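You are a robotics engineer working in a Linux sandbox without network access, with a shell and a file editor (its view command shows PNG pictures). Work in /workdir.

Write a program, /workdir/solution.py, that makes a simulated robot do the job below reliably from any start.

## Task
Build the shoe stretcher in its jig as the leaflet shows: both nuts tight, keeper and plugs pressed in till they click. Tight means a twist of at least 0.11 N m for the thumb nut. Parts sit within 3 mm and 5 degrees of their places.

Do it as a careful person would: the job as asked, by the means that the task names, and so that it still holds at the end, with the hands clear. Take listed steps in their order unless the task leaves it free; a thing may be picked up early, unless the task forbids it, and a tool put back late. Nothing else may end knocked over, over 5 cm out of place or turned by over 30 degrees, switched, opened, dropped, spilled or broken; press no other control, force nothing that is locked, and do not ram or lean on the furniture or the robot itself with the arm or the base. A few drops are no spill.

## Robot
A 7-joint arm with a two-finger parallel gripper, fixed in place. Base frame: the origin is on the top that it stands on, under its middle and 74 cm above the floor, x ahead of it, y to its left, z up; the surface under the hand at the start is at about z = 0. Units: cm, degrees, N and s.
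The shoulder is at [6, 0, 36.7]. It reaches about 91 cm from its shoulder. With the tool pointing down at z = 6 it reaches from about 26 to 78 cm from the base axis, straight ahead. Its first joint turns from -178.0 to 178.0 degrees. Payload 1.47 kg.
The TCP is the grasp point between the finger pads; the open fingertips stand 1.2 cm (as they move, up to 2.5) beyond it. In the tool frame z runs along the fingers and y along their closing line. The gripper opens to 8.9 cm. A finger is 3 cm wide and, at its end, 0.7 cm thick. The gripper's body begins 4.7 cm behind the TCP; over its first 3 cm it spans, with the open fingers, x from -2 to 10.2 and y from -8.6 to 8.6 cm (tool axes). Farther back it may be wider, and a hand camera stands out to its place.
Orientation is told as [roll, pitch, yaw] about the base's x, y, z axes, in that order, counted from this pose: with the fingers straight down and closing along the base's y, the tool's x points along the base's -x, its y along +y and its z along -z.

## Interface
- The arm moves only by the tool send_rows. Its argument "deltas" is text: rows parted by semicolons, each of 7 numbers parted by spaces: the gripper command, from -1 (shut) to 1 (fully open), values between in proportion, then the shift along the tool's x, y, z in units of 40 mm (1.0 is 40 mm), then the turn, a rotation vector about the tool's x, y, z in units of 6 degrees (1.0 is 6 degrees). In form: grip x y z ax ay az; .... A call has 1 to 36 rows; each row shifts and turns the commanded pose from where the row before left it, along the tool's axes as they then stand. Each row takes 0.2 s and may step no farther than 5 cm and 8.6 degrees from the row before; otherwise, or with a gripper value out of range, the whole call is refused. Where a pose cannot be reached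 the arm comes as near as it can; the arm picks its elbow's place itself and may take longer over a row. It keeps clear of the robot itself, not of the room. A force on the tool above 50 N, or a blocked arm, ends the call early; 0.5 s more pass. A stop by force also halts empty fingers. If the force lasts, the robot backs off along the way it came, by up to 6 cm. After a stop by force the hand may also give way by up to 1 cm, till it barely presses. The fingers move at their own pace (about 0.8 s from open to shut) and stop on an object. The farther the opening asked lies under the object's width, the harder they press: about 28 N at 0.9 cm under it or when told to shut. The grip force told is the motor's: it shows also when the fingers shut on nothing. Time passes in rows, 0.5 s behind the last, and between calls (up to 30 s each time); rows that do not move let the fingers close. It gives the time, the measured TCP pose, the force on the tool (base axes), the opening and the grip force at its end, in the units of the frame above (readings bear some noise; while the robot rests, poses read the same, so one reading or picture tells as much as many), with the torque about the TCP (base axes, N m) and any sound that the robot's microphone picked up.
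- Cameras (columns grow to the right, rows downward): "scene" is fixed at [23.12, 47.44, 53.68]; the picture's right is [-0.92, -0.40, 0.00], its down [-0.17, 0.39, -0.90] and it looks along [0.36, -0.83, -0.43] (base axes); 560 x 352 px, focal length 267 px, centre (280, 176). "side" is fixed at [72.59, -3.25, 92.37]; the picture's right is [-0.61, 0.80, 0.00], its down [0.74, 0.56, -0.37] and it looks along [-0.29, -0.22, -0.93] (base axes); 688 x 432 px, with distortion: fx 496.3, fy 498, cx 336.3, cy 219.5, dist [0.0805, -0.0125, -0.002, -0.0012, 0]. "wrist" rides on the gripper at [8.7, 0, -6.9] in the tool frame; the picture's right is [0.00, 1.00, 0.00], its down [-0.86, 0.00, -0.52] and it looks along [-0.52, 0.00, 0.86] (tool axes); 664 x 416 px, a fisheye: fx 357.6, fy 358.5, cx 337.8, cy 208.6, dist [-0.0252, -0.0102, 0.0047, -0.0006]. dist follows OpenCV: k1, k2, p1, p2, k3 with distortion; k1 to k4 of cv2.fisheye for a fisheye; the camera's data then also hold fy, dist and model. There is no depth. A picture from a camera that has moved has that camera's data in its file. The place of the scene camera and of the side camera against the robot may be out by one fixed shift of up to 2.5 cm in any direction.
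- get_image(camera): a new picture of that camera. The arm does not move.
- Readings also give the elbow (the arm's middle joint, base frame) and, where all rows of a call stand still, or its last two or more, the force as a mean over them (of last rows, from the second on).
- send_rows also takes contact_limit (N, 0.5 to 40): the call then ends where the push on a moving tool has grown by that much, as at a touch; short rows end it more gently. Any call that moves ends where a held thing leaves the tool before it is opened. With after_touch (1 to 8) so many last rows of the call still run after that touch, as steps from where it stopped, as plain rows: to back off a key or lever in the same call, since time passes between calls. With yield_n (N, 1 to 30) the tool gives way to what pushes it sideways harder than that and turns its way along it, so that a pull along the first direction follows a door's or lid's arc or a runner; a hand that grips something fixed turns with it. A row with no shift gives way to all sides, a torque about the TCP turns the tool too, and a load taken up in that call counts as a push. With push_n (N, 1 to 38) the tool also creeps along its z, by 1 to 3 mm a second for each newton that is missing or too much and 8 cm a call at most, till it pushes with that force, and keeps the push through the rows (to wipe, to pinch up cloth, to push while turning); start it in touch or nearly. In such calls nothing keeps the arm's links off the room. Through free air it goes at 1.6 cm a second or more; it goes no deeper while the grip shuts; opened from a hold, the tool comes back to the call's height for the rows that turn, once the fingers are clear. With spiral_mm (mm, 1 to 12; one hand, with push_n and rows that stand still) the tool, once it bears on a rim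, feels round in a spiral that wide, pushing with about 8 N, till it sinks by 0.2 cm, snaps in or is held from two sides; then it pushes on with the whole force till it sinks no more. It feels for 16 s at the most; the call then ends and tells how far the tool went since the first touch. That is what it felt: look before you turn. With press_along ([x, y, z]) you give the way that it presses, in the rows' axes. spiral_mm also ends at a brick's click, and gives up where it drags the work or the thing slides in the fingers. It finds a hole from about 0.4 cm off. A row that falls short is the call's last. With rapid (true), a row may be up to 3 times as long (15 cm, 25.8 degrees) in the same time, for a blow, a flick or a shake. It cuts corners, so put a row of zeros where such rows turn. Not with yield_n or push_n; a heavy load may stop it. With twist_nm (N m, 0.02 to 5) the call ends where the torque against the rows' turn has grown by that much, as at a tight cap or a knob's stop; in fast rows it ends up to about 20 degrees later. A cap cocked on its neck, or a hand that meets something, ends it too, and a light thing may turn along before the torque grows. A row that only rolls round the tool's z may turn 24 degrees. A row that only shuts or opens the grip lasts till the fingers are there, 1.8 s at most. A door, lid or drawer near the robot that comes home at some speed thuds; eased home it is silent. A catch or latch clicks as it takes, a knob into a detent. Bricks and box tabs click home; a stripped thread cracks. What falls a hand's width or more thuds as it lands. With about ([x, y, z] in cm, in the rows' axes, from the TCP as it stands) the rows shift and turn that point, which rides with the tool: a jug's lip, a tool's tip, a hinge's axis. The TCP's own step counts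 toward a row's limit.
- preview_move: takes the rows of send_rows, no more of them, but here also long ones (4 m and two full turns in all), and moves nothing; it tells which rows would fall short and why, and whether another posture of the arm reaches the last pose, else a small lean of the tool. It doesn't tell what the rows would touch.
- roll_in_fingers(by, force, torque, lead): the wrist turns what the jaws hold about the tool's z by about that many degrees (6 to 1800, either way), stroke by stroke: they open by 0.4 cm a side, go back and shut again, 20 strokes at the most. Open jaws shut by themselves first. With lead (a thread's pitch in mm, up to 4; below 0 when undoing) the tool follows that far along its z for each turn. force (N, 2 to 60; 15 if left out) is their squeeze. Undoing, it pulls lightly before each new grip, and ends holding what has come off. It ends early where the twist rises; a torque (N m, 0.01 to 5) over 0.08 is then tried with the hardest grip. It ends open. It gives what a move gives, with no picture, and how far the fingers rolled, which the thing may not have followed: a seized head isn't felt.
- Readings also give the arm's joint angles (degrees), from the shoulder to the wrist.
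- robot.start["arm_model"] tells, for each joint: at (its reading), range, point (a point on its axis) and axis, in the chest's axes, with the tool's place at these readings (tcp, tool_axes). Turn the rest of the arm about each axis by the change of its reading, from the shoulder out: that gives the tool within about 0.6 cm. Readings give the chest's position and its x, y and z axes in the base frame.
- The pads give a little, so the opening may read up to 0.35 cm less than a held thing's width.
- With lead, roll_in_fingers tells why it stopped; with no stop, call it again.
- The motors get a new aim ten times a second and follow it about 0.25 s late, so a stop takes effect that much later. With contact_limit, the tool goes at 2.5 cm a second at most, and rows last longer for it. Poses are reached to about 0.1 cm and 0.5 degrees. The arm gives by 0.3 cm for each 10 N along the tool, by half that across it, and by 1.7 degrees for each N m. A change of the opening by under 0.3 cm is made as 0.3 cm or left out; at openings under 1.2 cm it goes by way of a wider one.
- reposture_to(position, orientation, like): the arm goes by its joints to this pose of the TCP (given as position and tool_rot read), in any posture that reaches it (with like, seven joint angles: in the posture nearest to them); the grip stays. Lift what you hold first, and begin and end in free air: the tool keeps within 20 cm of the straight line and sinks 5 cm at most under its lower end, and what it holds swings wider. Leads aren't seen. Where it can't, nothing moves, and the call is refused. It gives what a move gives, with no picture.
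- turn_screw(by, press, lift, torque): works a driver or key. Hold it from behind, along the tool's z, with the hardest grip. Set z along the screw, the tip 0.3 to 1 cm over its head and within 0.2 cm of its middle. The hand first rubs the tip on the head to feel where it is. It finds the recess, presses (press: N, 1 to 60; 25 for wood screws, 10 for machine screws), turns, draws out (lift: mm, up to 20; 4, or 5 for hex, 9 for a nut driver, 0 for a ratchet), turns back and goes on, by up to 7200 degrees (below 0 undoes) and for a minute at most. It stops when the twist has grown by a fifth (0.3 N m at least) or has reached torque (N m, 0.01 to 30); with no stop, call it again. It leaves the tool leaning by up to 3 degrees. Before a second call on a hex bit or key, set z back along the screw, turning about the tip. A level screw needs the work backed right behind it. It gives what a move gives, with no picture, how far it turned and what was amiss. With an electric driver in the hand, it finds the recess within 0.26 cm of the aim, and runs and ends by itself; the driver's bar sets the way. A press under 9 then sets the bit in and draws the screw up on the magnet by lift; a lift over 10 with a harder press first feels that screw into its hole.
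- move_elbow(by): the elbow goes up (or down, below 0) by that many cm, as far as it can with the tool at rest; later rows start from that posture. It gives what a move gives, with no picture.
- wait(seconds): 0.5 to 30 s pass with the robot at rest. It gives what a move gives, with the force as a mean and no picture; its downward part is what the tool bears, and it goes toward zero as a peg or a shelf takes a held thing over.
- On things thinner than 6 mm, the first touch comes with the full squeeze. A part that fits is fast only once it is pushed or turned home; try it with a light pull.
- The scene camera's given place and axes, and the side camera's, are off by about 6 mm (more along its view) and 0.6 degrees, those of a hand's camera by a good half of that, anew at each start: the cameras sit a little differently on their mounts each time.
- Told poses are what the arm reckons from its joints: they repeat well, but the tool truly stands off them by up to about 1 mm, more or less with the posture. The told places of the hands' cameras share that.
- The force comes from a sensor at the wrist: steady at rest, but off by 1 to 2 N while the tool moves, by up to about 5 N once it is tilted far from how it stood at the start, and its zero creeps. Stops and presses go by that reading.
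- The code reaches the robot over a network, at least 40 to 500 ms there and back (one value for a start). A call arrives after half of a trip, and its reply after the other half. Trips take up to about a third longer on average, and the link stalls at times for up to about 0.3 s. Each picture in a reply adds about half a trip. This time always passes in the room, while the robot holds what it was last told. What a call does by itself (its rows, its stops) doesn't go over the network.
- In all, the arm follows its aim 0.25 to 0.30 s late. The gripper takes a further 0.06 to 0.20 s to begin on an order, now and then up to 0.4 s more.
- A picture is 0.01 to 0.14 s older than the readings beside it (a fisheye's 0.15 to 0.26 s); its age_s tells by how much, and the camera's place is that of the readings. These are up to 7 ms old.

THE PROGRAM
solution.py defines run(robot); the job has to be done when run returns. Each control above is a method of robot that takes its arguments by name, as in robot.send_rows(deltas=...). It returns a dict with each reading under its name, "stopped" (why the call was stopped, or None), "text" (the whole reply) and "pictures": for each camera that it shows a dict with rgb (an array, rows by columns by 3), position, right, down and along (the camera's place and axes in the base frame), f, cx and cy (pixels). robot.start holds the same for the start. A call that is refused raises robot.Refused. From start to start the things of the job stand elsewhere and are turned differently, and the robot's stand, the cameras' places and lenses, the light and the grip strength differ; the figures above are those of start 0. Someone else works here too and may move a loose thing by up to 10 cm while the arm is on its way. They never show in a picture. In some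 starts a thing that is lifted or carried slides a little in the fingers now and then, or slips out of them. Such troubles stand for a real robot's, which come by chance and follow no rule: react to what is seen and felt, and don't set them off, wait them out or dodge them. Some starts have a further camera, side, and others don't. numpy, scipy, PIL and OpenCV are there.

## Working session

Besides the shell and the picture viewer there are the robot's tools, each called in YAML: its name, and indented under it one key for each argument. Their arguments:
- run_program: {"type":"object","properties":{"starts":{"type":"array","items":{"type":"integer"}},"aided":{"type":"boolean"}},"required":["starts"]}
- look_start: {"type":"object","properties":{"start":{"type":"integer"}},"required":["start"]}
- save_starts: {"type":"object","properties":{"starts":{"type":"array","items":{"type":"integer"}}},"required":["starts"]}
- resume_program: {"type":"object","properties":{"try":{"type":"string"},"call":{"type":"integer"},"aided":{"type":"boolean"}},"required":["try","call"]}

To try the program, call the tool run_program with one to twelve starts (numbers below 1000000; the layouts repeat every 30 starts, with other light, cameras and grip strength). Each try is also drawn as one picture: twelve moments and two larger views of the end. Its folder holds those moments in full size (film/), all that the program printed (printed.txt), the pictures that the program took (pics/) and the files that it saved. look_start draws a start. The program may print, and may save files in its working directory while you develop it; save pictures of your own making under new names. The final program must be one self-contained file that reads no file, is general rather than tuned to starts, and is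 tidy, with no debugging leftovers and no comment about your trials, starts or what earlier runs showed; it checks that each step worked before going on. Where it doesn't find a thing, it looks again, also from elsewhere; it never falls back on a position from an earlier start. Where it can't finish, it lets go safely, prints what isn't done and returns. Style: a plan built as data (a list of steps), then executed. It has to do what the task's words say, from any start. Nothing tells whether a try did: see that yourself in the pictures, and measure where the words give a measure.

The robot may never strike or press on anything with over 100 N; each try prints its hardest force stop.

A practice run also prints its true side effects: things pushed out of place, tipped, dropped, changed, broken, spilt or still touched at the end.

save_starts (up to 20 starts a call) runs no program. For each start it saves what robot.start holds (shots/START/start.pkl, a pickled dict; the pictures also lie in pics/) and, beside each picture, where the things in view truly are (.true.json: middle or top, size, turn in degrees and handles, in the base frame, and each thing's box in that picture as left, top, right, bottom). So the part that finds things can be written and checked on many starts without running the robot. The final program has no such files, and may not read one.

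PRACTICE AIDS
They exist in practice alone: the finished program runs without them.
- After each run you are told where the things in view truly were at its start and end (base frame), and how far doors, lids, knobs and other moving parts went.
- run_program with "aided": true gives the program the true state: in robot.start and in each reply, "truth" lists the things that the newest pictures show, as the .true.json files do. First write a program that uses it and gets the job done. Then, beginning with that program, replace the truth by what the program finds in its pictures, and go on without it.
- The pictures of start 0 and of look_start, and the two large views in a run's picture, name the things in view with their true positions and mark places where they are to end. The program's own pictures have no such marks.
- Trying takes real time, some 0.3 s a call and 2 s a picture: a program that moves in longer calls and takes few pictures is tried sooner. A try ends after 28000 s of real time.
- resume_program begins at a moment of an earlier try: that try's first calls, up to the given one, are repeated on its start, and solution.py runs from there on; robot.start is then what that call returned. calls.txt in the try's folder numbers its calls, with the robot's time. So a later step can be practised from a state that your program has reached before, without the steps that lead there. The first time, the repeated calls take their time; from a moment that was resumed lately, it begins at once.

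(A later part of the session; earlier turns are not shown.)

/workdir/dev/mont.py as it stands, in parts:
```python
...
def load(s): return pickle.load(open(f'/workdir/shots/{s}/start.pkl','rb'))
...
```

View /workdir/dev/m_wrist0.png

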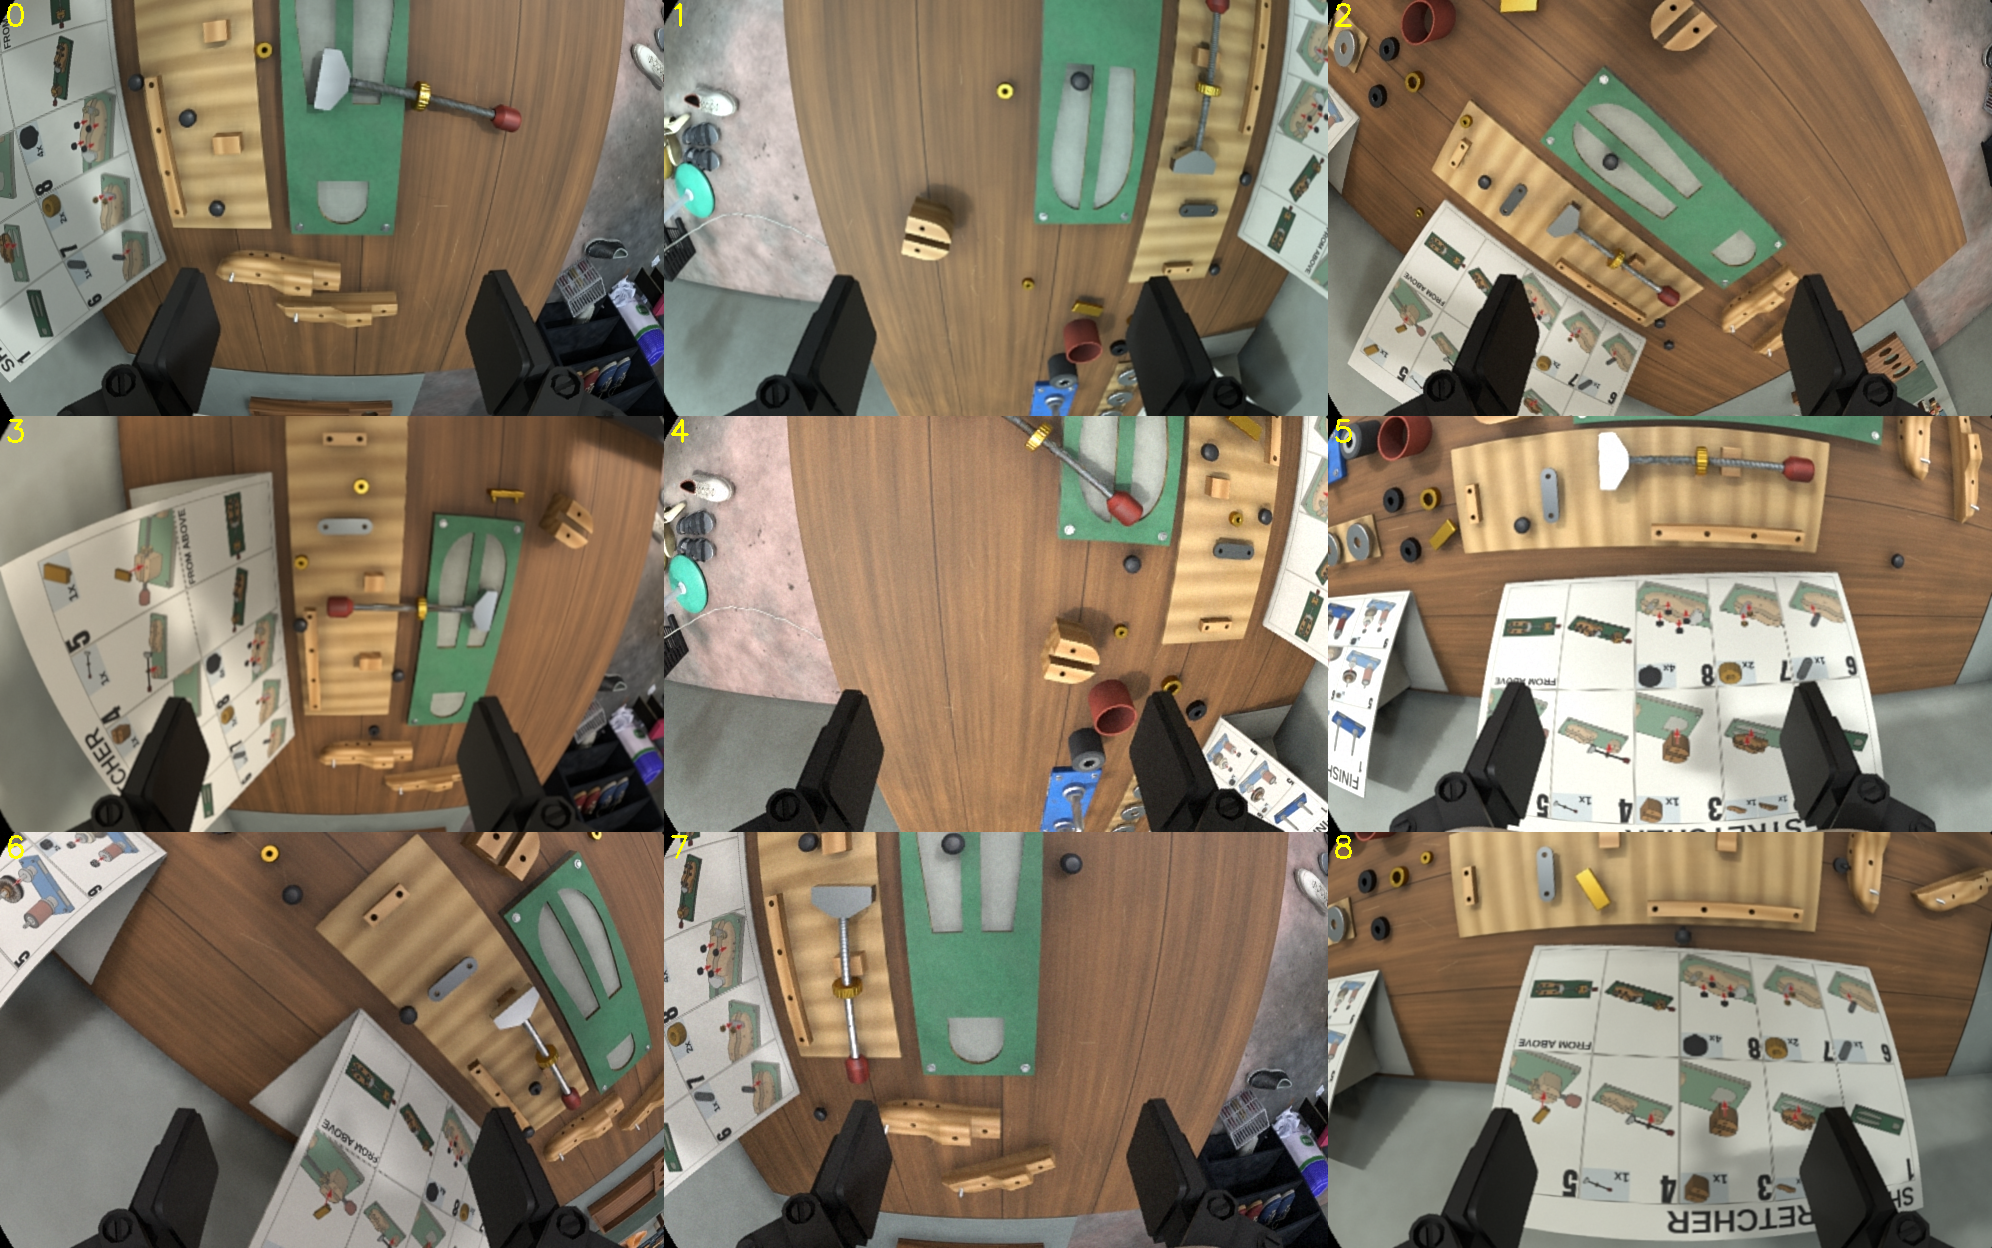

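View /workdir/dev/m_side0.png

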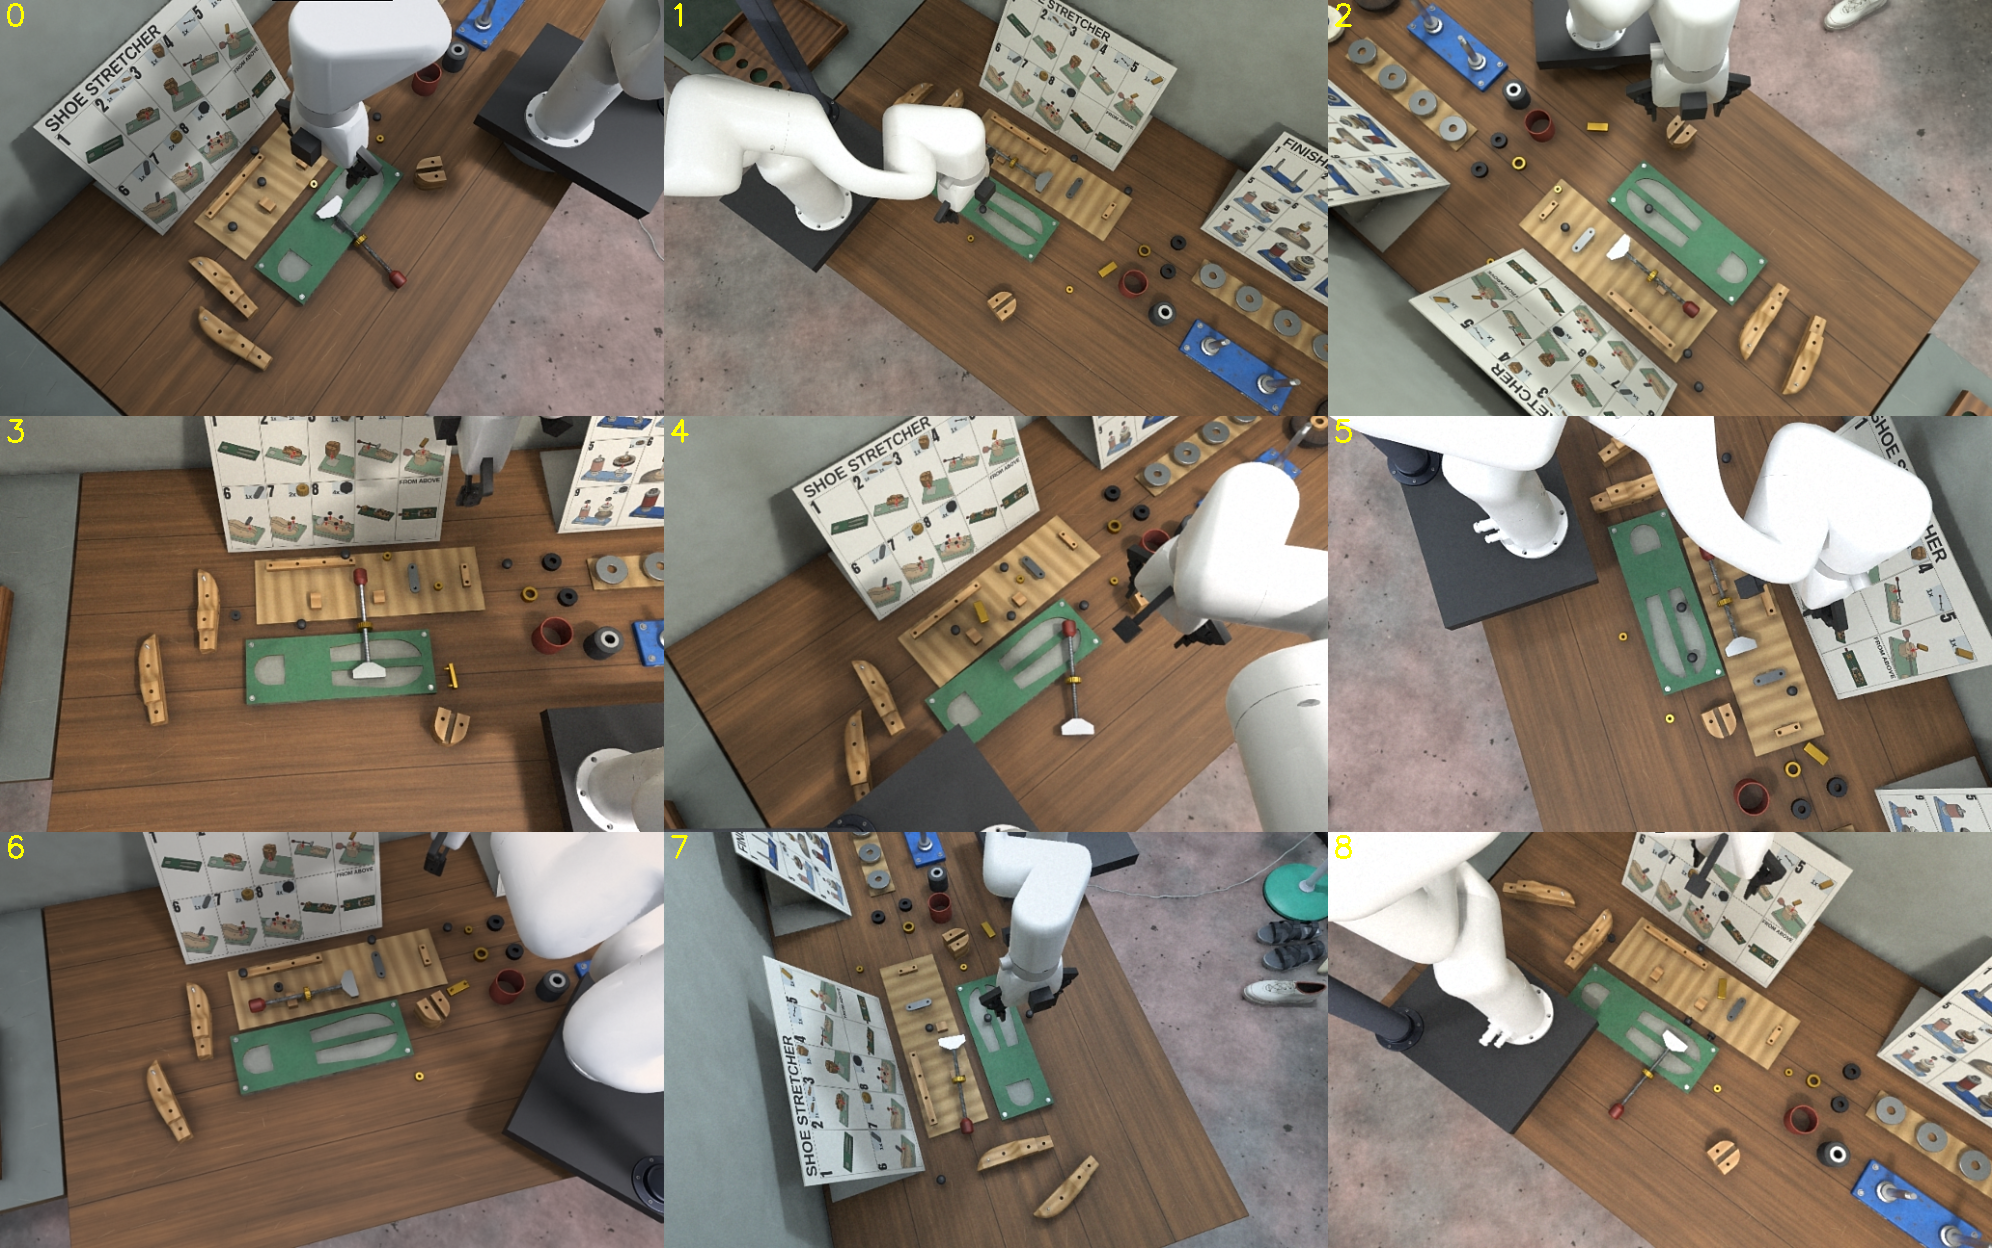

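```bash
cd /workdir; cat > dev/lay.py <<'E'
import pickle, json, glob, numpy as np
def things(s):
    th={}
    for f in glob.glob(f'/workdir/shots/{s}/pics/*.true.json'):
        for t in json.load(open(f))['things']:
            th[(t['name'],tuple(t['centre']))]=t
    return [th[k] for k in sorted(th)]
if __name__=='__main__':
  ab={'brass keeper':'K','bunion plug':'P','heel block':'H','spreader spindle':'S','thumb nut':'N','toe half':'T','toe link':'L'}
  for s in range(30):
    th=things(s)
    L=[t for t in th if t['name']=='toe link'][0]
    a=np.radians(L['yaw']); R=np.array([[np.cos(a),np.sin(a)],[-np.sin(a),np.cos(a)]]); o=np.array(L['centre'][:2])
    b=R@(-o)
    out=f"{s} base({b[0]:.0f},{b[1]:.0f}) yaw{L['yaw']:.0f} "
    for t in th:
        if t['name'] in ab and t['name']!='toe link':
            p=R@(np.array(t['centre'][:2])-o)
            r=np.hypot(*t['centre'][:2])
            out+=f"{ab[t['name']]}({p[0]:.0f},{p[1]:.0f},{t['centre'][2]}"+(f" t{t['tilt']}" if t['tilt'] else '')+(f" y{(t['yaw']-L['yaw']+180)%360-180:.0f}" if t['name'] in('toe half','spreader spindle') else '')+(f" R{r:.0f}" if r>70 or r<28 else '')+") "
    print(out, 'Lt',L['tilt'],L['centre'][2])
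E
python3 dev/lay.py
```

```text
0 base(32,-41) yaw-179 K(3,6,1.7) P(12,-10,1.0) P(-11,6,1.8) P(-16,1,1.8) P(-27,-1,1.8 R71) H(6,-26,2.3) S(-14,-24,2.0 t4 y79) N(8,-13,0.5) N(-10,-8,0.9 t32) T(-36,-7,2.2 y84 R76) T(-44,-15,2.2 y92 R80)  Lt 0 1.9
1 base(-49,-40) yaw0 K(17,-12,0.9 R72) P(-31,2,1.0) P(-15,-18,2.2) P(-4,7,1.0) P(11,7,1.0 R76) H(3,-34,2.3) S(-17,-4,3.0 y0) N(-13,-25,0.5) N(13,-22,0.5) T(-48,-5,2.2 y85) T(-38,-2,2.2 y87)  Lt 0 1.9
2 base(31,-40) yaw-135 K(15,-21,0.9 R25) P(-6,-14,2.2) P(5,0,1.8) P(-31,3,1.0 R76) P(-37,7,1.0 R82) H(-0,-30,2.3) S(-17,-4,3.0 y0) N(12,-5,1.3) N(12,16,0.5) T(-38,-11,2.2 y96 R75) T(-49,-11,2.2 y104 R85)  Lt 0 1.9
3 base(31,-41) yaw-180 K(4,-20,0.9 t90) P(18,2,1.0) P(-13,6,2.1 t6) P(-22,-8,1.0) P(-34,-5,1.0 t171 R74) H(2,-29,2.3) S(-10,-9,2.4 t2 y-90) N(5,-2,1.3) N(-5,5,1.3) T(-39,-4,2.2 y92 R79) T(-49,-17,2.2 y99 R84)  Lt 0 1.9
4 base(-48,-37) yaw3 K(-15,-1,1.7) P(-21,-0,1.8) P(-11,-5,1.8) P(-5,4,1.8) P(2,-13,1.0) H(12,-19,2.3) S(-10,-22,2.3 t5 y-129) N(-4,-0,1.3) N(11,-13,0.5) T(-50,-7,2.2 y61) T(-40,-1,2.2 y81)  Lt 0 1.9
5 base(-38,-39) yaw-91 K(16,4,0.9) P(-8,-13,2.2) P(-17,-12,2.2) P(4,3,1.8) P(-43,6,1.0) H(5,-12,2.3) S(-17,-4,3.0 y0) N(-16,-24,0.5 R27) N(2,-20,0.5) T(-42,-14,2.2 y94 R26) T(-53,-10,2.2 y107)  Lt 0 1.9
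6 base(35,-34) yaw-135 K(15,-8,0.9 t180) P(17,5,1.0) P(0,6,1.8) P(-21,0,1.8 t180) P(-27,4,2.1 R74) H(8,-13,2.3) S(-17,-4,3.0 y0) N(1,-25,0.5) N(21,4,0.5) T(-46,-18,2.2 y105 R83) T(-37,-3,2.2 y89 R79)  Lt 0 1.9
7 base(31,-40) yaw-180 K(15,-22,0.9 R24) P(-6,-1,1.8) P(-9,-14,2.2) P(-10,-24,1.0) P(-39,6,1.0 R84) H(13,-14,2.3) S(-22,-3,2.9 t5 y-8) N(14,11,0.5) N(7,-13,0.5) T(-39,-10,2.2 y88 R76) T(-50,-17,2.2 y114 R84)  Lt 0 1.9
8 base(-34,-35) yaw-90 K(-5,2,1.7) P(-1,-8,0.9 t93) P(-7,-8,1.0 t96) P(-33,-2,1.0 t180) P(-15,8,0.8 t50) H(15,-27,2.3) S(-7,-24,2.0 t4 y86) N(6,-17,0.5) N(17,-5,0.5) T(-36,-5,2.2 y91) T(-53,-3,2.2 y27)  Lt 0 1.9
9 base(-39,-40) yaw0 K(11,11,0.9 R71) P(-30,-8,1.0) P(6,-6,1.8) P(11,6,1.8) P(15,-8,1.0) H(18,-23,2.3) S(-10,-18,2.6 t23 y117) N(-14,-4,1.3) N(-5,3,1.3) T(-49,-10,2.2 y91) T(-38,-10,2.2 y80)  Lt 0 1.9
10 base(-34,-40) yaw-90 K(18,1,0.9) P(-52,-7,1.0) P(-49,-1,1.0) P(-34,4,1.0) P(-39,7,1.0) H(4,-23,2.3) S(-10,-18,2.7 t21 y-116) N(8,-16,0.5) N(12,-14,0.5) T(-45,-15,2.2 y94 R27) T(-36,-10,2.2 y87)  Lt 0 1.9
11 base(-49,-30) yaw-45 K(-7,5,1.3 t15) P(-30,2,1.8) P(-8,-17,2.2) P(-17,4,2.1) P(9,11,1.0 R71) H(9,-20,2.3) S(-17,-4,3.0 y0) N(-16,-8,0.5) N(6,-12,0.5) T(-48,-5,2.2 y83 R25) T(-37,-7,2.2 y96 R26)  Lt 0 1.9
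12 base(-36,-40) yaw-91 K(0,-23,0.9 t90) P(-14,-17,2.2) P(-10,-11,2.2) P(-8,5,1.8) P(-24,6,1.8) H(6,-13,2.3) S(-17,-3,3.0 y0) N(-9,-27,0.5) N(7,6,1.3) T(-42,-16,2.2 y98 R25) T(-51,-9,2.2 y101)  Lt 0 1.9
13 base(-49,-39) yaw0 K(6,-12,0.9) P(-31,-7,1.0) P(-11,-11,2.2) P(-6,-16,2.2) P(-4,1,1.8) H(8,-34,2.3) S(-17,-4,3.0 y0) N(4,18,0.5 R78) N(8,13,0.5 R77) T(-48,-4,2.2 y112) T(-37,-6,2.2 y81)  Lt 0 1.9
14 base(31,-40) yaw-90 K(10,-13,0.9 t180) P(-28,-2,1.8 R71) P(-22,5,2.1) P(-38,5,1.0 R83) P(14,6,1.0) H(13,-23,2.3 R25) S(-15,-14,2.7 t13 y80) N(5,-17,0.5) N(-8,2,1.3) T(-34,-18,2.2 y90) T(-40,-17,2.2 y95 R75)  Lt 0 1.9
15 base(-44,-40) yaw0 K(7,2,1.7) P(-30,-2,1.8) P(-22,-8,1.1 t147) P(-8,-14,2.2) P(16,-9,1.0) H(9,-23,2.3) S(-17,-4,3.0 y0) N(2,-6,1.3) N(17,3,0.5 R75) T(-45,-3,2.2 y96) T(-38,-13,2.2 y88)  Lt 0 1.9
16 base(32,-39) yaw-91 K(18,-1,0.9) P(-2,-11,2.2) P(-29,3,1.8 R74) P(-38,3,1.0 R82) P(-41,7,1.0 R86) H(9,-33,2.3 R24) S(-17,-3,3.0 y0) N(17,5,0.5) N(-9,5,1.3) T(-37,-11,2.2 y86 R75) T(-46,-4,2.2 y107 R86)  Lt 0 1.9
17 base(-34,-35) yaw-90 K(17,2,0.9) P(-3,-23,1.0) P(-54,-8,1.0) P(-5,-0,1.8) P(-46,4,1.0) H(18,-28,2.3) S(-12,-14,2.7 y94) N(5,-25,0.5) N(-1,6,1.3) T(-44,-9,2.2 y105) T(-36,-4,2.2 y94)  Lt 0 1.9
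18 base(31,-41) yaw-179 K(4,-22,0.9) P(13,-0,1.0) P(-3,3,1.8) P(-14,-17,2.2) P(-37,6,1.0 R83) H(13,-15,2.3) S(-17,-3,3.0 y0) N(8,-1,1.3) N(-7,2,1.3) T(-36,-13,2.2 y99 R73) T(-48,-17,2.2 y118 R83)  Lt 0 1.9
19 base(-49,-40) yaw0 K(16,-7,0.9 R73) P(-33,4,1.0) P(-4,4,1.8) P(4,3,1.8) P(8,-9,1.0) H(20,8,2.3 R84) S(-17,-4,3.0 y0) N(-1,-8,0.9 t45) N(-0,-29,0.5) T(-43,-5,2.2 y98) T(-35,-10,2.2 y96)  Lt 0 1.9
20 base(19,-40) yaw-90 K(7,7,1.1 t46) P(-13,-18,2.3 t139) P(-52,-2,1.0 R80) P(-38,5,1.0 R73) P(-45,5,1.0 R79) H(-7,-33,2.3 R27) S(2,-10,2.5 t7 y-161) N(-23,2,1.3) N(-6,3,1.3) T(-37,-11,2.2 y108) T(-46,-8,2.2 y86 R73)  Lt 0 1.9
21 base(-26,-41) yaw-48 K(8,-23,0.9) P(-48,-7,1.0) P(-7,-18,2.2) P(-30,3,1.8) P(-11,-12,2.2) H(8,-13,2.3) S(-17,-4,3.0 y0) N(1,-25,0.5) N(1,-6,1.3) T(-43,-14,2.2 y90) T(-36,-12,2.2 y101)  Lt 0 1.9
22 base(30,-40) yaw-134 K(11,-5,1.7 t90) P(8,10,1.0) P(-10,-4,1.8) P(-22,-2,1.8) P(-30,-2,1.8 R72) H(14,-19,2.3 R27) S(-9,-22,2.8 t35 y160) N(17,-2,0.5) N(4,-7,1.3) T(-36,-5,2.2 y96 R75) T(-51,-14,2.2 y151 R85)  Lt 0 1.9
23 base(-49,-40) yaw0 K(-6,4,1.7) P(-45,4,1.0) P(-40,8,1.0) P(-21,2,1.8) P(-2,-8,1.0 t171) H(5,-27,2.3) S(-7,-24,2.1 t8 y113) N(11,10,0.5 R78) N(19,5,0.5 R81) T(-48,-13,2.2 y105 R27) T(-37,-5,2.2 y76)  Lt 0 1.9
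24 base(-44,-40) yaw0 K(16,4,0.9 R75) P(-34,6,1.0) P(-22,4,2.1) P(-9,-8,0.9 t93) P(-2,6,1.8) H(10,-25,2.3) S(-4,-24,2.1 t8 y110) N(-24,-2,1.3) N(13,-19,0.5) T(-48,-13,2.2 y102 R27) T(-36,-7,2.2 y92)  Lt 0 1.9
25 base(-48,-39) yaw-2 K(10,4,1.7 t90 R72) P(-41,4,1.0) P(-2,-6,1.8) P(8,-1,1.8) P(16,-4,1.0 R73) H(13,-28,2.3) S(-6,-19,3.2 y-151) N(10,-20,0.5) N(13,-13,0.5) T(-49,-11,2.2 y105) T(-37,-10,2.2 y106)  Lt 0 1.9
26 base(21,-40) yaw-135 K(15,5,0.9) P(3,-15,1.0) P(0,-6,1.8) P(-17,9,1.0 t171) P(-43,4,1.0 R78) H(13,-16,2.3 R25) S(-9,-23,2.1 t5 y79) N(18,-2,0.5) N(-16,-8,0.5) T(-45,-19,2.2 y98) T(-37,-3,2.2 y82)  Lt 0 1.9
27 base(36,-35) yaw-135 K(13,-22,0.9 R26) P(-4,3,1.8) P(-22,5,2.1 R70) P(-30,1,1.8 R75) P(-36,4,0.8 t50 R82) H(16,-12,2.3) S(-17,-4,3.0 y0) N(2,-25,0.5) N(-10,7,0.9 t41) T(-37,-11,2.2 y94 R77) T(-47,-17,2.2 y73 R85)  Lt 0 1.9
28 base(21,-40) yaw-135 K(13,-7,0.9) P(10,-15,1.0 t171 R28) P(-25,-2,1.8) P(-18,8,1.0 t171) P(-35,1,1.0 t171) H(10,-24,2.3 R20) S(-14,-15,3.2 y-75) N(14,-2,0.8 t90) N(18,10,0.5) T(-39,-19,2.2 y100) T(-49,-1,2.2 y116 R80)  Lt 0 1.9
29 base(36,-35) yaw-135 K(7,-0,1.7) P(17,1,1.0) P(3,-12,1.0) P(-7,3,1.8) P(-34,4,1.0 R80) H(9,-19,2.3) S(-9,-15,3.2 y79) N(-19,-26,0.5) N(11,14,0.5) T(-35,-10,2.2 y92 R75) T(-47,-2,2.2 y72 R90)  Lt 0 1.9
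```

```bash
cd /workdir; cat > dev/base.py <<'E'
import math, time, pickle
import numpy as np
import cv2
from scipy.spatial.transform import Rotation as Rot

DOWN = np.diag([-1.0, 1.0, -1.0])

def rot_of(rpy):
    return Rot.from_euler('xyz', rpy, degrees=True).as_matrix() @ DOWN

def rpy_of(R):
    return Rot.from_matrix(R @ DOWN).as_euler('xyz', degrees=True)

class Arm:
    def __init__(s, robot):
        s.r = robot; s.grip = 1.0; s.take(robot.start); s.n = 0
    def take(s, d):
        if 'position' in d:
            s.d = d; s.p = np.array(d['position'], float); s.R = rot_of(d['tool_rot'])
        return d
    def rows(s, p, R, step=4.0, turn=8.0):
        dp = np.asarray(p, float) - s.p
        rv = Rot.from_matrix(s.R.T @ R).as_rotvec()
        n = max(1, math.ceil(np.linalg.norm(dp) / step), math.ceil(np.degrees(np.linalg.norm(rv)) / turn))
        out = []; C = s.R
        for i in range(n):
            out.append([s.grip, *(C.T @ dp / n / 4), *(np.degrees(rv) / n / 6)])
            C = C @ Rot.from_rotvec(rv / n).as_matrix()
        return out
    def send(s, rows, **k):
        return s.take(s.r.send_rows(deltas='; '.join(' '.join('%.5f' % v for v in r) for r in rows), **k))
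    def go(s, p, R, step=4.0, turn=8.0, **k):
        rows = s.rows(p, R, step, turn)
        for i in range(0, len(rows), 36):
            d = s.send(rows[i:i+36], **k)
            if d['stopped']: break
        return d
    def shot(s, cam='wrist', name=None):
        d = s.r.get_image(camera=cam)
        if name:
            pickle.dump({'pic': d['pictures'][cam], 'p': s.p, 'R': s.R, 'truth': d.get('truth')}, open(name + '.pkl', 'wb'))
        return d
    def cam_pose(s, eye, R):
        return np.asarray(eye, float) - R @ np.array([8.7, 0, -6.9])
E
cat dev/base.py > solution.py; cat >> solution.py <<'E'

def run(robot):
    a = Arm(robot)
    R = rot_of([0, -32, 0])
    n = np.array([-0.89, 0, 0.45]); up = np.array([0.45, 0, 0.89])
    c = np.array([55.0, -25.6, 13.3])
    d = a.go([30, -26, 30], R); print(d['text']); print({k: (v if k!='pictures' else list(v)) for k, v in d.items() if k != 'text'})
    d = a.go(a.cam_pose(c + 30 * n, R), R); print(d['text']); d = a.shot(name='all'); print(d['text'], list(d))
    for row, v in enumerate([2.0, -7.0]):
        for col in (range(5) if row == 0 else range(4, -1, -1)):
            e = c + up * v + np.array([0, 16 - 8 * col, 0]) + 16.5 * n
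            d = a.go(a.cam_pose(e, R), R); print(row, col, d['position'], d['tool_rot'], d['stopped'], d['clock'])
            a.shot(name=f'l{row}{col}')
E
```

```text
(no output)
```

run_program:
  starts: [5]
  aided: true

```text
start 5: the program ran to its end; ended at 28 s after 23 calls; force stops 0; side effects: none; picture: runs/003_start5/film.png
truly, at the start (base frame, cm): toe half middle [25.4, 3.0, 2.2], turned 3.0 degrees; toe half middle [29.4, 14.0, 2.2], turned 16.0 degrees; heel block middle [26.6, -43.8, 2.3], turned 94.0 degrees; spreader spindle middle [34.9, -22.3, 3.0], turned -91.0 degrees; toe link middle [38.2, -39.0, 1.9], turned -91.0 degrees; brass keeper middle [41.5, -54.6, 0.9], turned -148.0 degrees; thumb nut middle [18.2, -40.3, 0.5], turned 16.0 degrees; bunion plug middle [44.9, 3.9, 1.0], turned -109.0 degrees; bunion plug middle [26.9, -21.4, 2.2], turned 0.0 degrees; thumb nut middle [14.7, -23.0, 0.5], turned 60.0 degrees; bunion plug middle [25.7, -31.0, 2.2], turned -4.0 degrees; bunion plug middle [41.2, -42.6, 1.8], turned -41.0 degrees; leaflet middle [57.9, -25.6, 13.3], turned -88.0 degrees; parts board middle [38.0, -30.2, 1.3], turned -91.0 degrees; brass spacer middle [36.5, -56.0, 0.7], turned -90.0 degrees; sanding sleeve middle [27.5, -57.8, 2.5], turned -90.0 degrees
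truly, at the end (base frame, cm): toe half middle [25.4, 3.0, 2.2], turned 3.0 degrees; toe half middle [29.4, 14.0, 2.2], turned 16.0 degrees; heel block middle [26.6, -43.8, 2.3], turned 94.0 degrees; spreader spindle middle [34.9, -22.3, 3.0], turned -91.0 degrees; toe link middle [38.2, -39.0, 1.9], turned -91.0 degrees; brass keeper middle [41.5, -54.6, 0.9], turned -148.0 degrees; thumb nut middle [18.2, -40.3, 0.5], turned 16.0 degrees; bunion plug middle [44.9, 3.9, 1.0], turned -109.0 degrees; bunion plug middle [26.9, -21.4, 2.2], turned 0.0 degrees; thumb nut middle [14.7, -23.0, 0.5], turned 60.0 degrees; bunion plug middle [25.7, -31.0, 2.2], turned -4.0 degrees; bunion plug middle [41.2, -42.6, 1.8], turned -41.0 degrees; leaflet middle [57.9, -25.6, 13.3], turned -88.0 degrees; parts board middle [38.0, -30.2, 1.3], turned -91.0 degrees
 'foot_top_z': [1.7, 2.1]}, {'name': 'brass keeper', 'centre': [41.5, -54.6, 0.9], 'size': [1.8, 4.6, 1.7], 'yaw': -148.0, 'tilt': 0, 'foot_top_z': [0.0, 1.7]}, {'name': 'thumb nut', 'centre': [18.2, -40.3, 0.5], 'size': [1.7, 1.7, 1.0], 'yaw': 16.0, 'tilt': 0, 'foot_top_z': [0.0, 1.0]}, {'name': 'bunion plug', 'centre': [44.9, 3.9, 1.0], 'size': [1.9, 1.9, 2.0], 'yaw': -109.0, 'tilt': 0, 'foot_top_z': [0.0, 2.0]}, {'name': 'bunion plug', 'centre': [26.9, -21.4, 2.2], 'size': [1.9, 1.9, 2.0], 'yaw': 0.0, 'tilt': 0, 'foot_top_z': [1.2, 3.2]}, {'name': 'thumb nut', 'centre': [14.7, -23.0, 0.5], 'size': [1.7, 1.7, 1.0], 'yaw': 60.0, 'tilt': 0, 'foot_top_z': [0.0, 1.0]}, {'name': 'bunion plug', 'centre': [25.7, -31.0, 2.2], 'size': [1.9, 1.9, 2.0], 'yaw': -4.0, 'tilt': 0, 'foot_top_z': [1.2, 3.2]}, {'name': 'bunion plug', 'centre': [41.2, -42.6, 1.8], 'size': [1.9, 1.9, 2.0], 'yaw': -41.0, 'tilt': 0, 'foot_top_z': [0.8, 2.8]},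 {'name': 'parts board', 'centre': [38.0, -30.2, 1.3], 'size': [43.5, 13.5, 2.5], 'yaw': -91.0, 'tilt': 0, 'foot_top_z': [0.0, 2.5]}, {'name': 'leaflet', 'centre': [57.9, -25.6, 13.3], 'size': [42.0, 19.3, 26.5], 'yaw': -88.0, 'tilt': 0, 'foot_top_z': [0.0, 26.5]}, {'name': 'sanding sleeve', 'centre': [27.5, -57.8, 2.5], 'size': [5.6, 5.6, 5.0], 'yaw': -90.0, 'tilt': 0, 'foot_top_z': [0.0, 5.0]}, {'name': 'brass spacer', 'centre': [36.5, -56.0, 0.7], 'size': [2.8, 2.8, 1.4], 'yaw': -90.0, 'tilt': 0, 'foot_top_z': [0.0, 1.4]}], 'pictures': []}
clock: 3.3
position: [39.33, -25.6, 25.5]
tool_rot: [-0.3, -31.8, -0.1]
ft_force: [0.2, -0.2, -0.3]
wrist_torque: [0.03, -0.01, 0.01]
width: 8.88
finger_force: 0.1
joint angles: [-25.6, -14.8, -16.2, 152.7, 45.3, 23.3, 98.7]
elbow: [2.99, -0.2, 66.31]
joints allow a turn about the tool's z of: [80.0, -350.0]
chest position: [-0.0, 0.02, 36.7]
chest axes: [[1.0, 0.0, 0.0], [0.0, 1.0, 0.0], [0.0, 0.0, 1.0]]
taken ['stopped', 'text', 'taken', 'truth', 'pictures']
0 0 [52.15, -9.67, 21.4] [0.4, -31.9, -0.2] None 6.7
0 1 [52.35, -17.55, 21.25] [-0.6, -32.1, 0.4] None 9.6
0 2 [52.15, -25.61, 21.27] [0.2, -32.0, -0.1] None 11.7
0 3 [52.34, -33.56, 21.24] [0.3, -32.0, 0.0] None 13.6
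0 4 [52.17, -41.65, 21.25] [0.2, -32.0, -0.1] None 15.7
1 4 [48.25, -41.54, 13.28] [-0.4, -32.1, 0.3] None 17.7
1 3 [48.26, -33.69, 13.29] [0.1, -31.8, -0.3] None 19.9
1 2 [48.2, -25.64, 13.21] [-0.2, -32.4, 0.0] None 22.8
1 1 [48.1, -17.61, 13.23] [0.0, -32.0, 0.1] None 24.9
1 0 [48.28, -9.59, 13.33] [0.0, -32.0, 0.1] None 26.9
```

```bash
cd /workdir; ls -R runs/003_start5 | head -70; cat runs/003_start5/printed.txt | cut -c1-900 | head -30; cat runs/003_start5/calls.txt | head -5 | cut -c1-200
```

```text
runs/003_start5:
all.pkl
calls.txt
film
film.png
l00.pkl
l01.pkl
l02.pkl
l03.pkl
l04.pkl
l10.pkl
l11.pkl
l12.pkl
l13.pkl
l14.pkl
pics
printed.txt
solution.py

runs/003_start5/film:
00_0s.png
01_0s.png
02_7s.png
03_7s.png
04_12s.png
05_12s.png
06_18s.png
07_18s.png
08_23s.png
09_23s.png
10_28s.png
11_28s.png

runs/003_start5/pics:
000_scene.json
000_scene.png
000_side.json
000_side.png
000_wrist.json
000_wrist.png
003_wrist.json
003_wrist.png
006_wrist.json
006_wrist.png
008_wrist.json
008_wrist.png
010_wrist.json
010_wrist.png
013_wrist.json
013_wrist.png
015_wrist.json
015_wrist.png
018_wrist.json
018_wrist.png
020_wrist.json
020_wrist.png
023_wrist.json
023_wrist.png
025_wrist.json
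025_wrist.png
027_wrist.json
027_wrist.png
clock: 1.8
position: [30.01, -26.01, 29.98]
tool_rot: [0.2, -32.1, 0.0]
ft_force: [0.2, 0.1, 0.1]
wrist_torque: [0.0, 0.03, 0.0]
width: 8.88
finger_force: 0.2
joint angles: [-41.4, -34.1, -18.2, 158.9, 27.1, 39.4, 102.8]
elbow: [-4.3, 6.9, 63.82]
joints allow a turn about the tool's z of: [90.0, -350.0]
chest position: [-0.0, 0.02, 36.7]
chest axes: [[1.0, 0.0, 0.0], [0.0, 1.0, 0.0], [0.0, 0.0, 1.0]]
{'stopped': None, 'clock': 1.8, 'position': [30.01, -26.01, 29.98], 'tool_rot': [0.2, -32.1, 0.0], 'ft_force': [0.2, 0.1, 0.1], 'wrist_torque': [0.0, 0.03, 0.0], 'width': 8.88, 'finger_force': 0.2, 'joint angles': [-41.4, -34.1, -18.2, 158.9, 27.1, 39.4, 102.8], 'elbow': [-4.3, 6.9, 63.82], "joints allow a turn about the tool's z of": [90.0, -350.0], 'chest position': [-0.0, 0.02, 36.7], 'chest axes': [[1.0, 0.0, 0.0], [0.0, 1.0, 0.0], [0.0, 0.0, 1.0]], 'truth': [{'name': 'toe half', 'centre': [25.4, 3.0, 2.2], 'size': [16.5, 3.6, 4.3], 'yaw': 3.0, 'tilt': 0, 'foot_top_z': [0.0, 4.3]}, {'name': 'toe half', 'centre': [29.4, 14.0, 2.2], 'size': [16.5, 3.6, 4.3], 'yaw': 16.0, 'tilt': 0, 'foot_top_z': [0.0, 4.3]}, {'name': 'heel block', 'centre': [26.6, -43.8, 2.3], 'size': [5.4, 5.4, 4.6], 'yaw': 94.0, 'tilt': 0, 'foot_top_z': [0.0, 4.6]}, {'name': 'spreader spindle', 'centre': [34.9, -22.3
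clock: 3.3
position: [39.33, -25.6, 25.5]
tool_rot: [-0.3, -31.8, -0.1]
ft_force: [0.2, -0.2, -0.3]
wrist_torque: [0.03, -0.01, 0.01]
width: 8.88
finger_force: 0.1
joint angles: [-25.6, -14.8, -16.2, 152.7, 45.3, 23.3, 98.7]
elbow: [2.99, -0.2, 66.31]
joints allow a turn about the tool's z of: [80.0, -350.0]
chest position: [-0.0, 0.02, 36.7]
chest axes: [[1.0, 0.0, 0.0], [0.0, 1.0, 0.0], [0.0, 0.0, 1.0]]
taken ['stopped', 'text', 'taken', 'truth', 'pictures']
0 0 [52.15, -9.67, 21.4] [0.4, -31.9, -0.2] None 6.7
0 1 [52.35, -17.55, 21.25] [-0.6, -32.1, 0.4] None 9.6
0 2 [52.15, -25.61, 21.27] [0.2, -32.0, -0.1] None 11.7
0 3 [52.34, -33.56, 21.24] [0.3, -32.0, 0.0] None 13.6
1 1.8 s send_rows
2 3.3 s send_rows
3 3.6 s get_image
4 6.7 s send_rows
5 7.1 s get_image
```

```bash
cd /workdir; cat > dev/leaf.py <<'E'
import pickle, numpy as np, cv2
def proj(pic,P):
    q=(P-pic['position'])@np.array([pic['right'],pic['down'],pic['along']]).T
    r=np.hypot(q[...,0],q[...,1]); th=np.arctan2(r,q[...,2]); k=pic['dist']
    td=th*(1+k[0]*th**2+k[1]*th**4+k[2]*th**6+k[3]*th**8)/np.maximum(r,1e-9)
    return np.stack([pic['cx']+pic['f']*q[...,0]*td,pic['cy']+pic['fy']*q[...,1]*td],-1)
rows=[]
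for r in range(2):
    ims=[]
    for c in range(5):
        d=pickle.load(open(f'/workdir/runs/003_start5/l{r}{c}.pkl','rb'))
        im=d['pic']['rgb'][::-1,::-1,::-1]
        ims.append(im)
    rows.append(ims)
cv2.imwrite('/workdir/dev/o.png',np.vstack([np.hstack([rows[0][1],rows[0][3]]),np.hstack([rows[1][1],rows[1][3]])]))
E
python3 dev/leaf.py
```

```text
(no output)
```

View /workdir/dev/o.png

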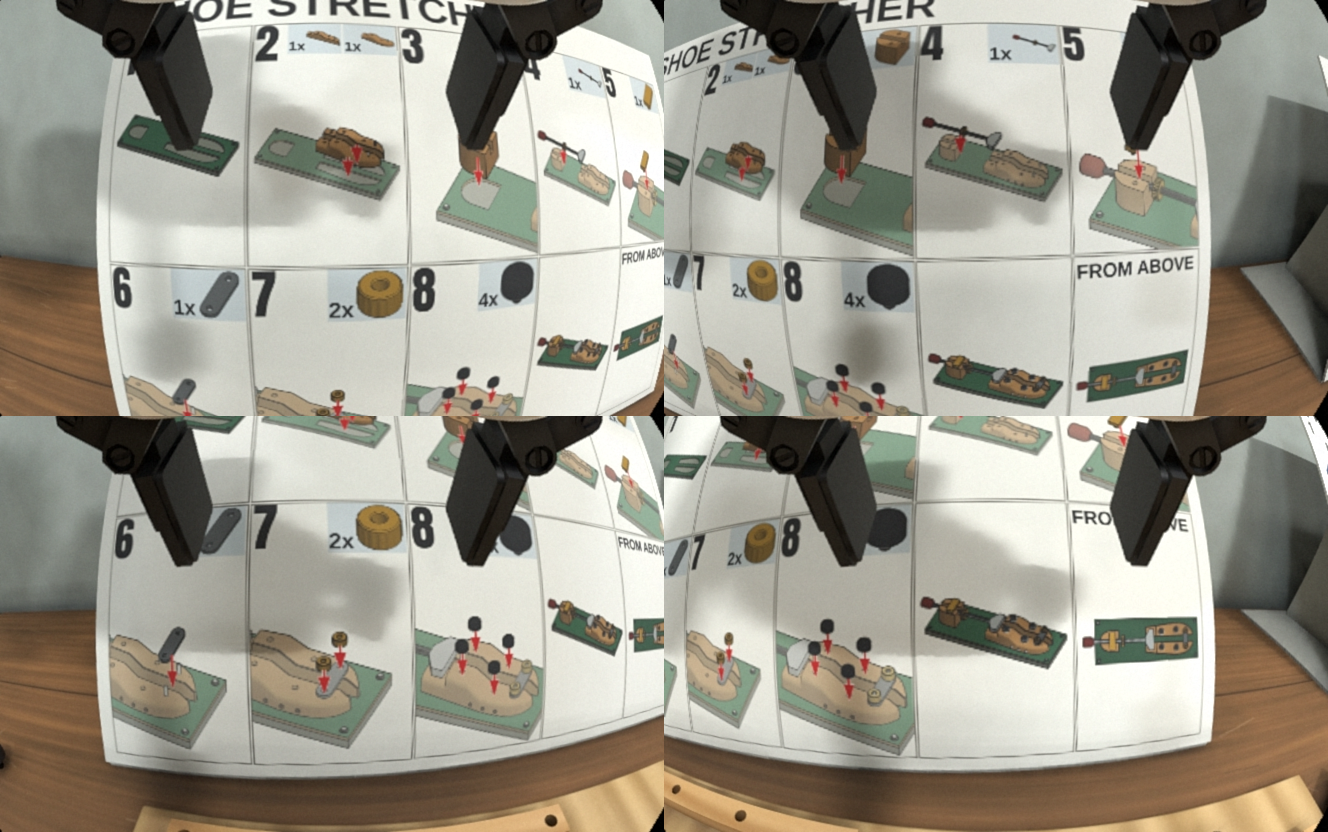

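```bash
cd /workdir; python3 - <<'E'
import pickle, numpy as np, cv2
def g(r,c,box):
    d=pickle.load(open(f'/workdir/runs/003_start5/l{r}{c}.pkl','rb'))
    im=d['pic']['rgb'][::-1,::-1,::-1]
    x,y=box
    return cv2.resize(im[y:y+150,x:x+180],None,fx=3,fy=3,interpolation=cv2.INTER_CUBIC)
cv2.imwrite('dev/o.png',np.vstack([np.hstack([g(0,3,(245,85)),g(0,4,(245,95)),g(1,0,(245,185))]),np.hstack([g(1,2,(245,185)),g(1,3,(245,140)),g(1,4,(245,140))])]))
E
```

```text
(no output)
```

View /workdir/dev/o.png

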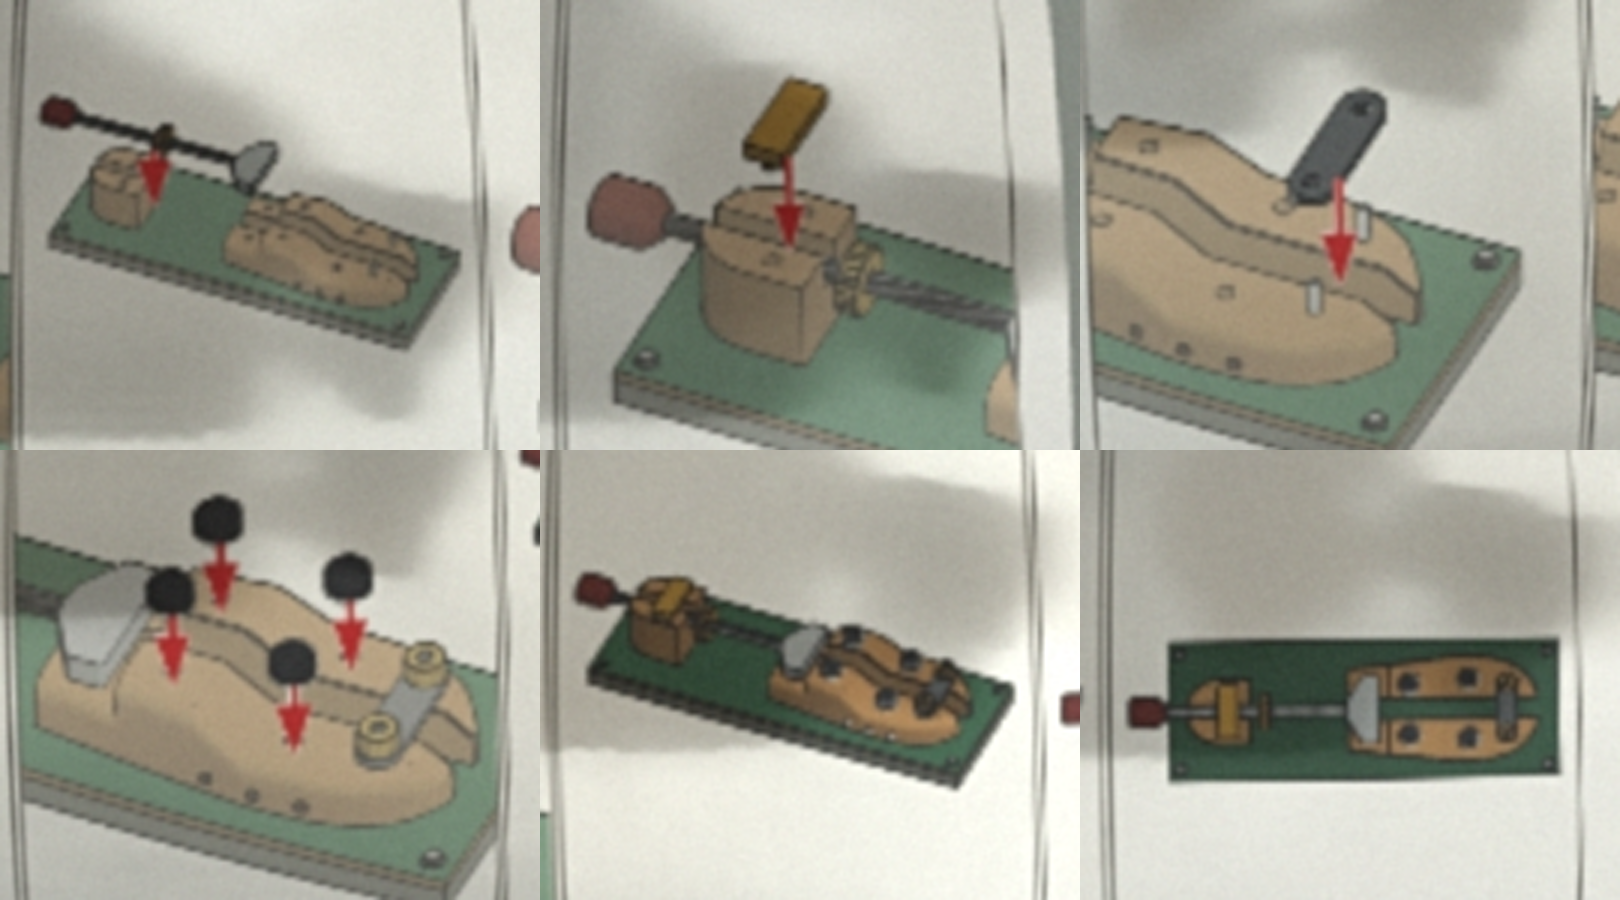

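```bash
cd /workdir; cat dev/base.py > solution.py; cat >> solution.py <<'E'

def view(a, tgt, az, tilt, dist, name):
    # camera looks at tgt from azimuth az (direction of view), tilt from vertical
    R = rot_of([0, 31.1 - tilt, az])
    along = R @ np.array([-0.5166, 0, 0.8563])
    p = a.cam_pose(np.array(tgt) - dist * along, R)
    hi = max(p[2], a.p[2], 13)
    if np.linalg.norm(p[:2] - a.p[:2]) > 6:
        a.go([*a.p[:2], hi], a.R); a.go([*p[:2], hi], R)
    d = a.go(p, R); a.shot(name=name)
    print(name, np.round(p, 1), d['position'], d['tool_rot'], d['stopped'], d['joint angles'])

def run(robot):
    a = Arm(robot)
    T = {}
    for t in robot.start['truth']:
        T.setdefault(t['name'], []).append(t)
    print(T)
    for nm, key in (('toe half', 't'), ('heel block', 'h'), ('spreader spindle', 's'), ('brass keeper', 'k'), ('toe link', 'l'), ('thumb nut', 'n'), ('bunion plug', 'p')):
        for i, t in enumerate(T.get(nm, [])[:2 if key in 'tnp' else 1]):
            c = np.array(t['centre']); az0 = math.degrees(math.atan2(c[1], c[0]))
            big = key in 'ts'
            view(a, c, az0, 5, 20 if big else 16, f'{key}{i}_0')
            view(a, c, az0, 31, 20 if big else 16, f'{key}{i}_1')
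            if key in 'tsh':
                view(a, c, az0 - 80, 45, 20 if big else 16, f'{key}{i}_2')
                view(a, c, az0 + 60, 45, 20 if big else 16, f'{key}{i}_3')
E
```

```text
(no output)
```

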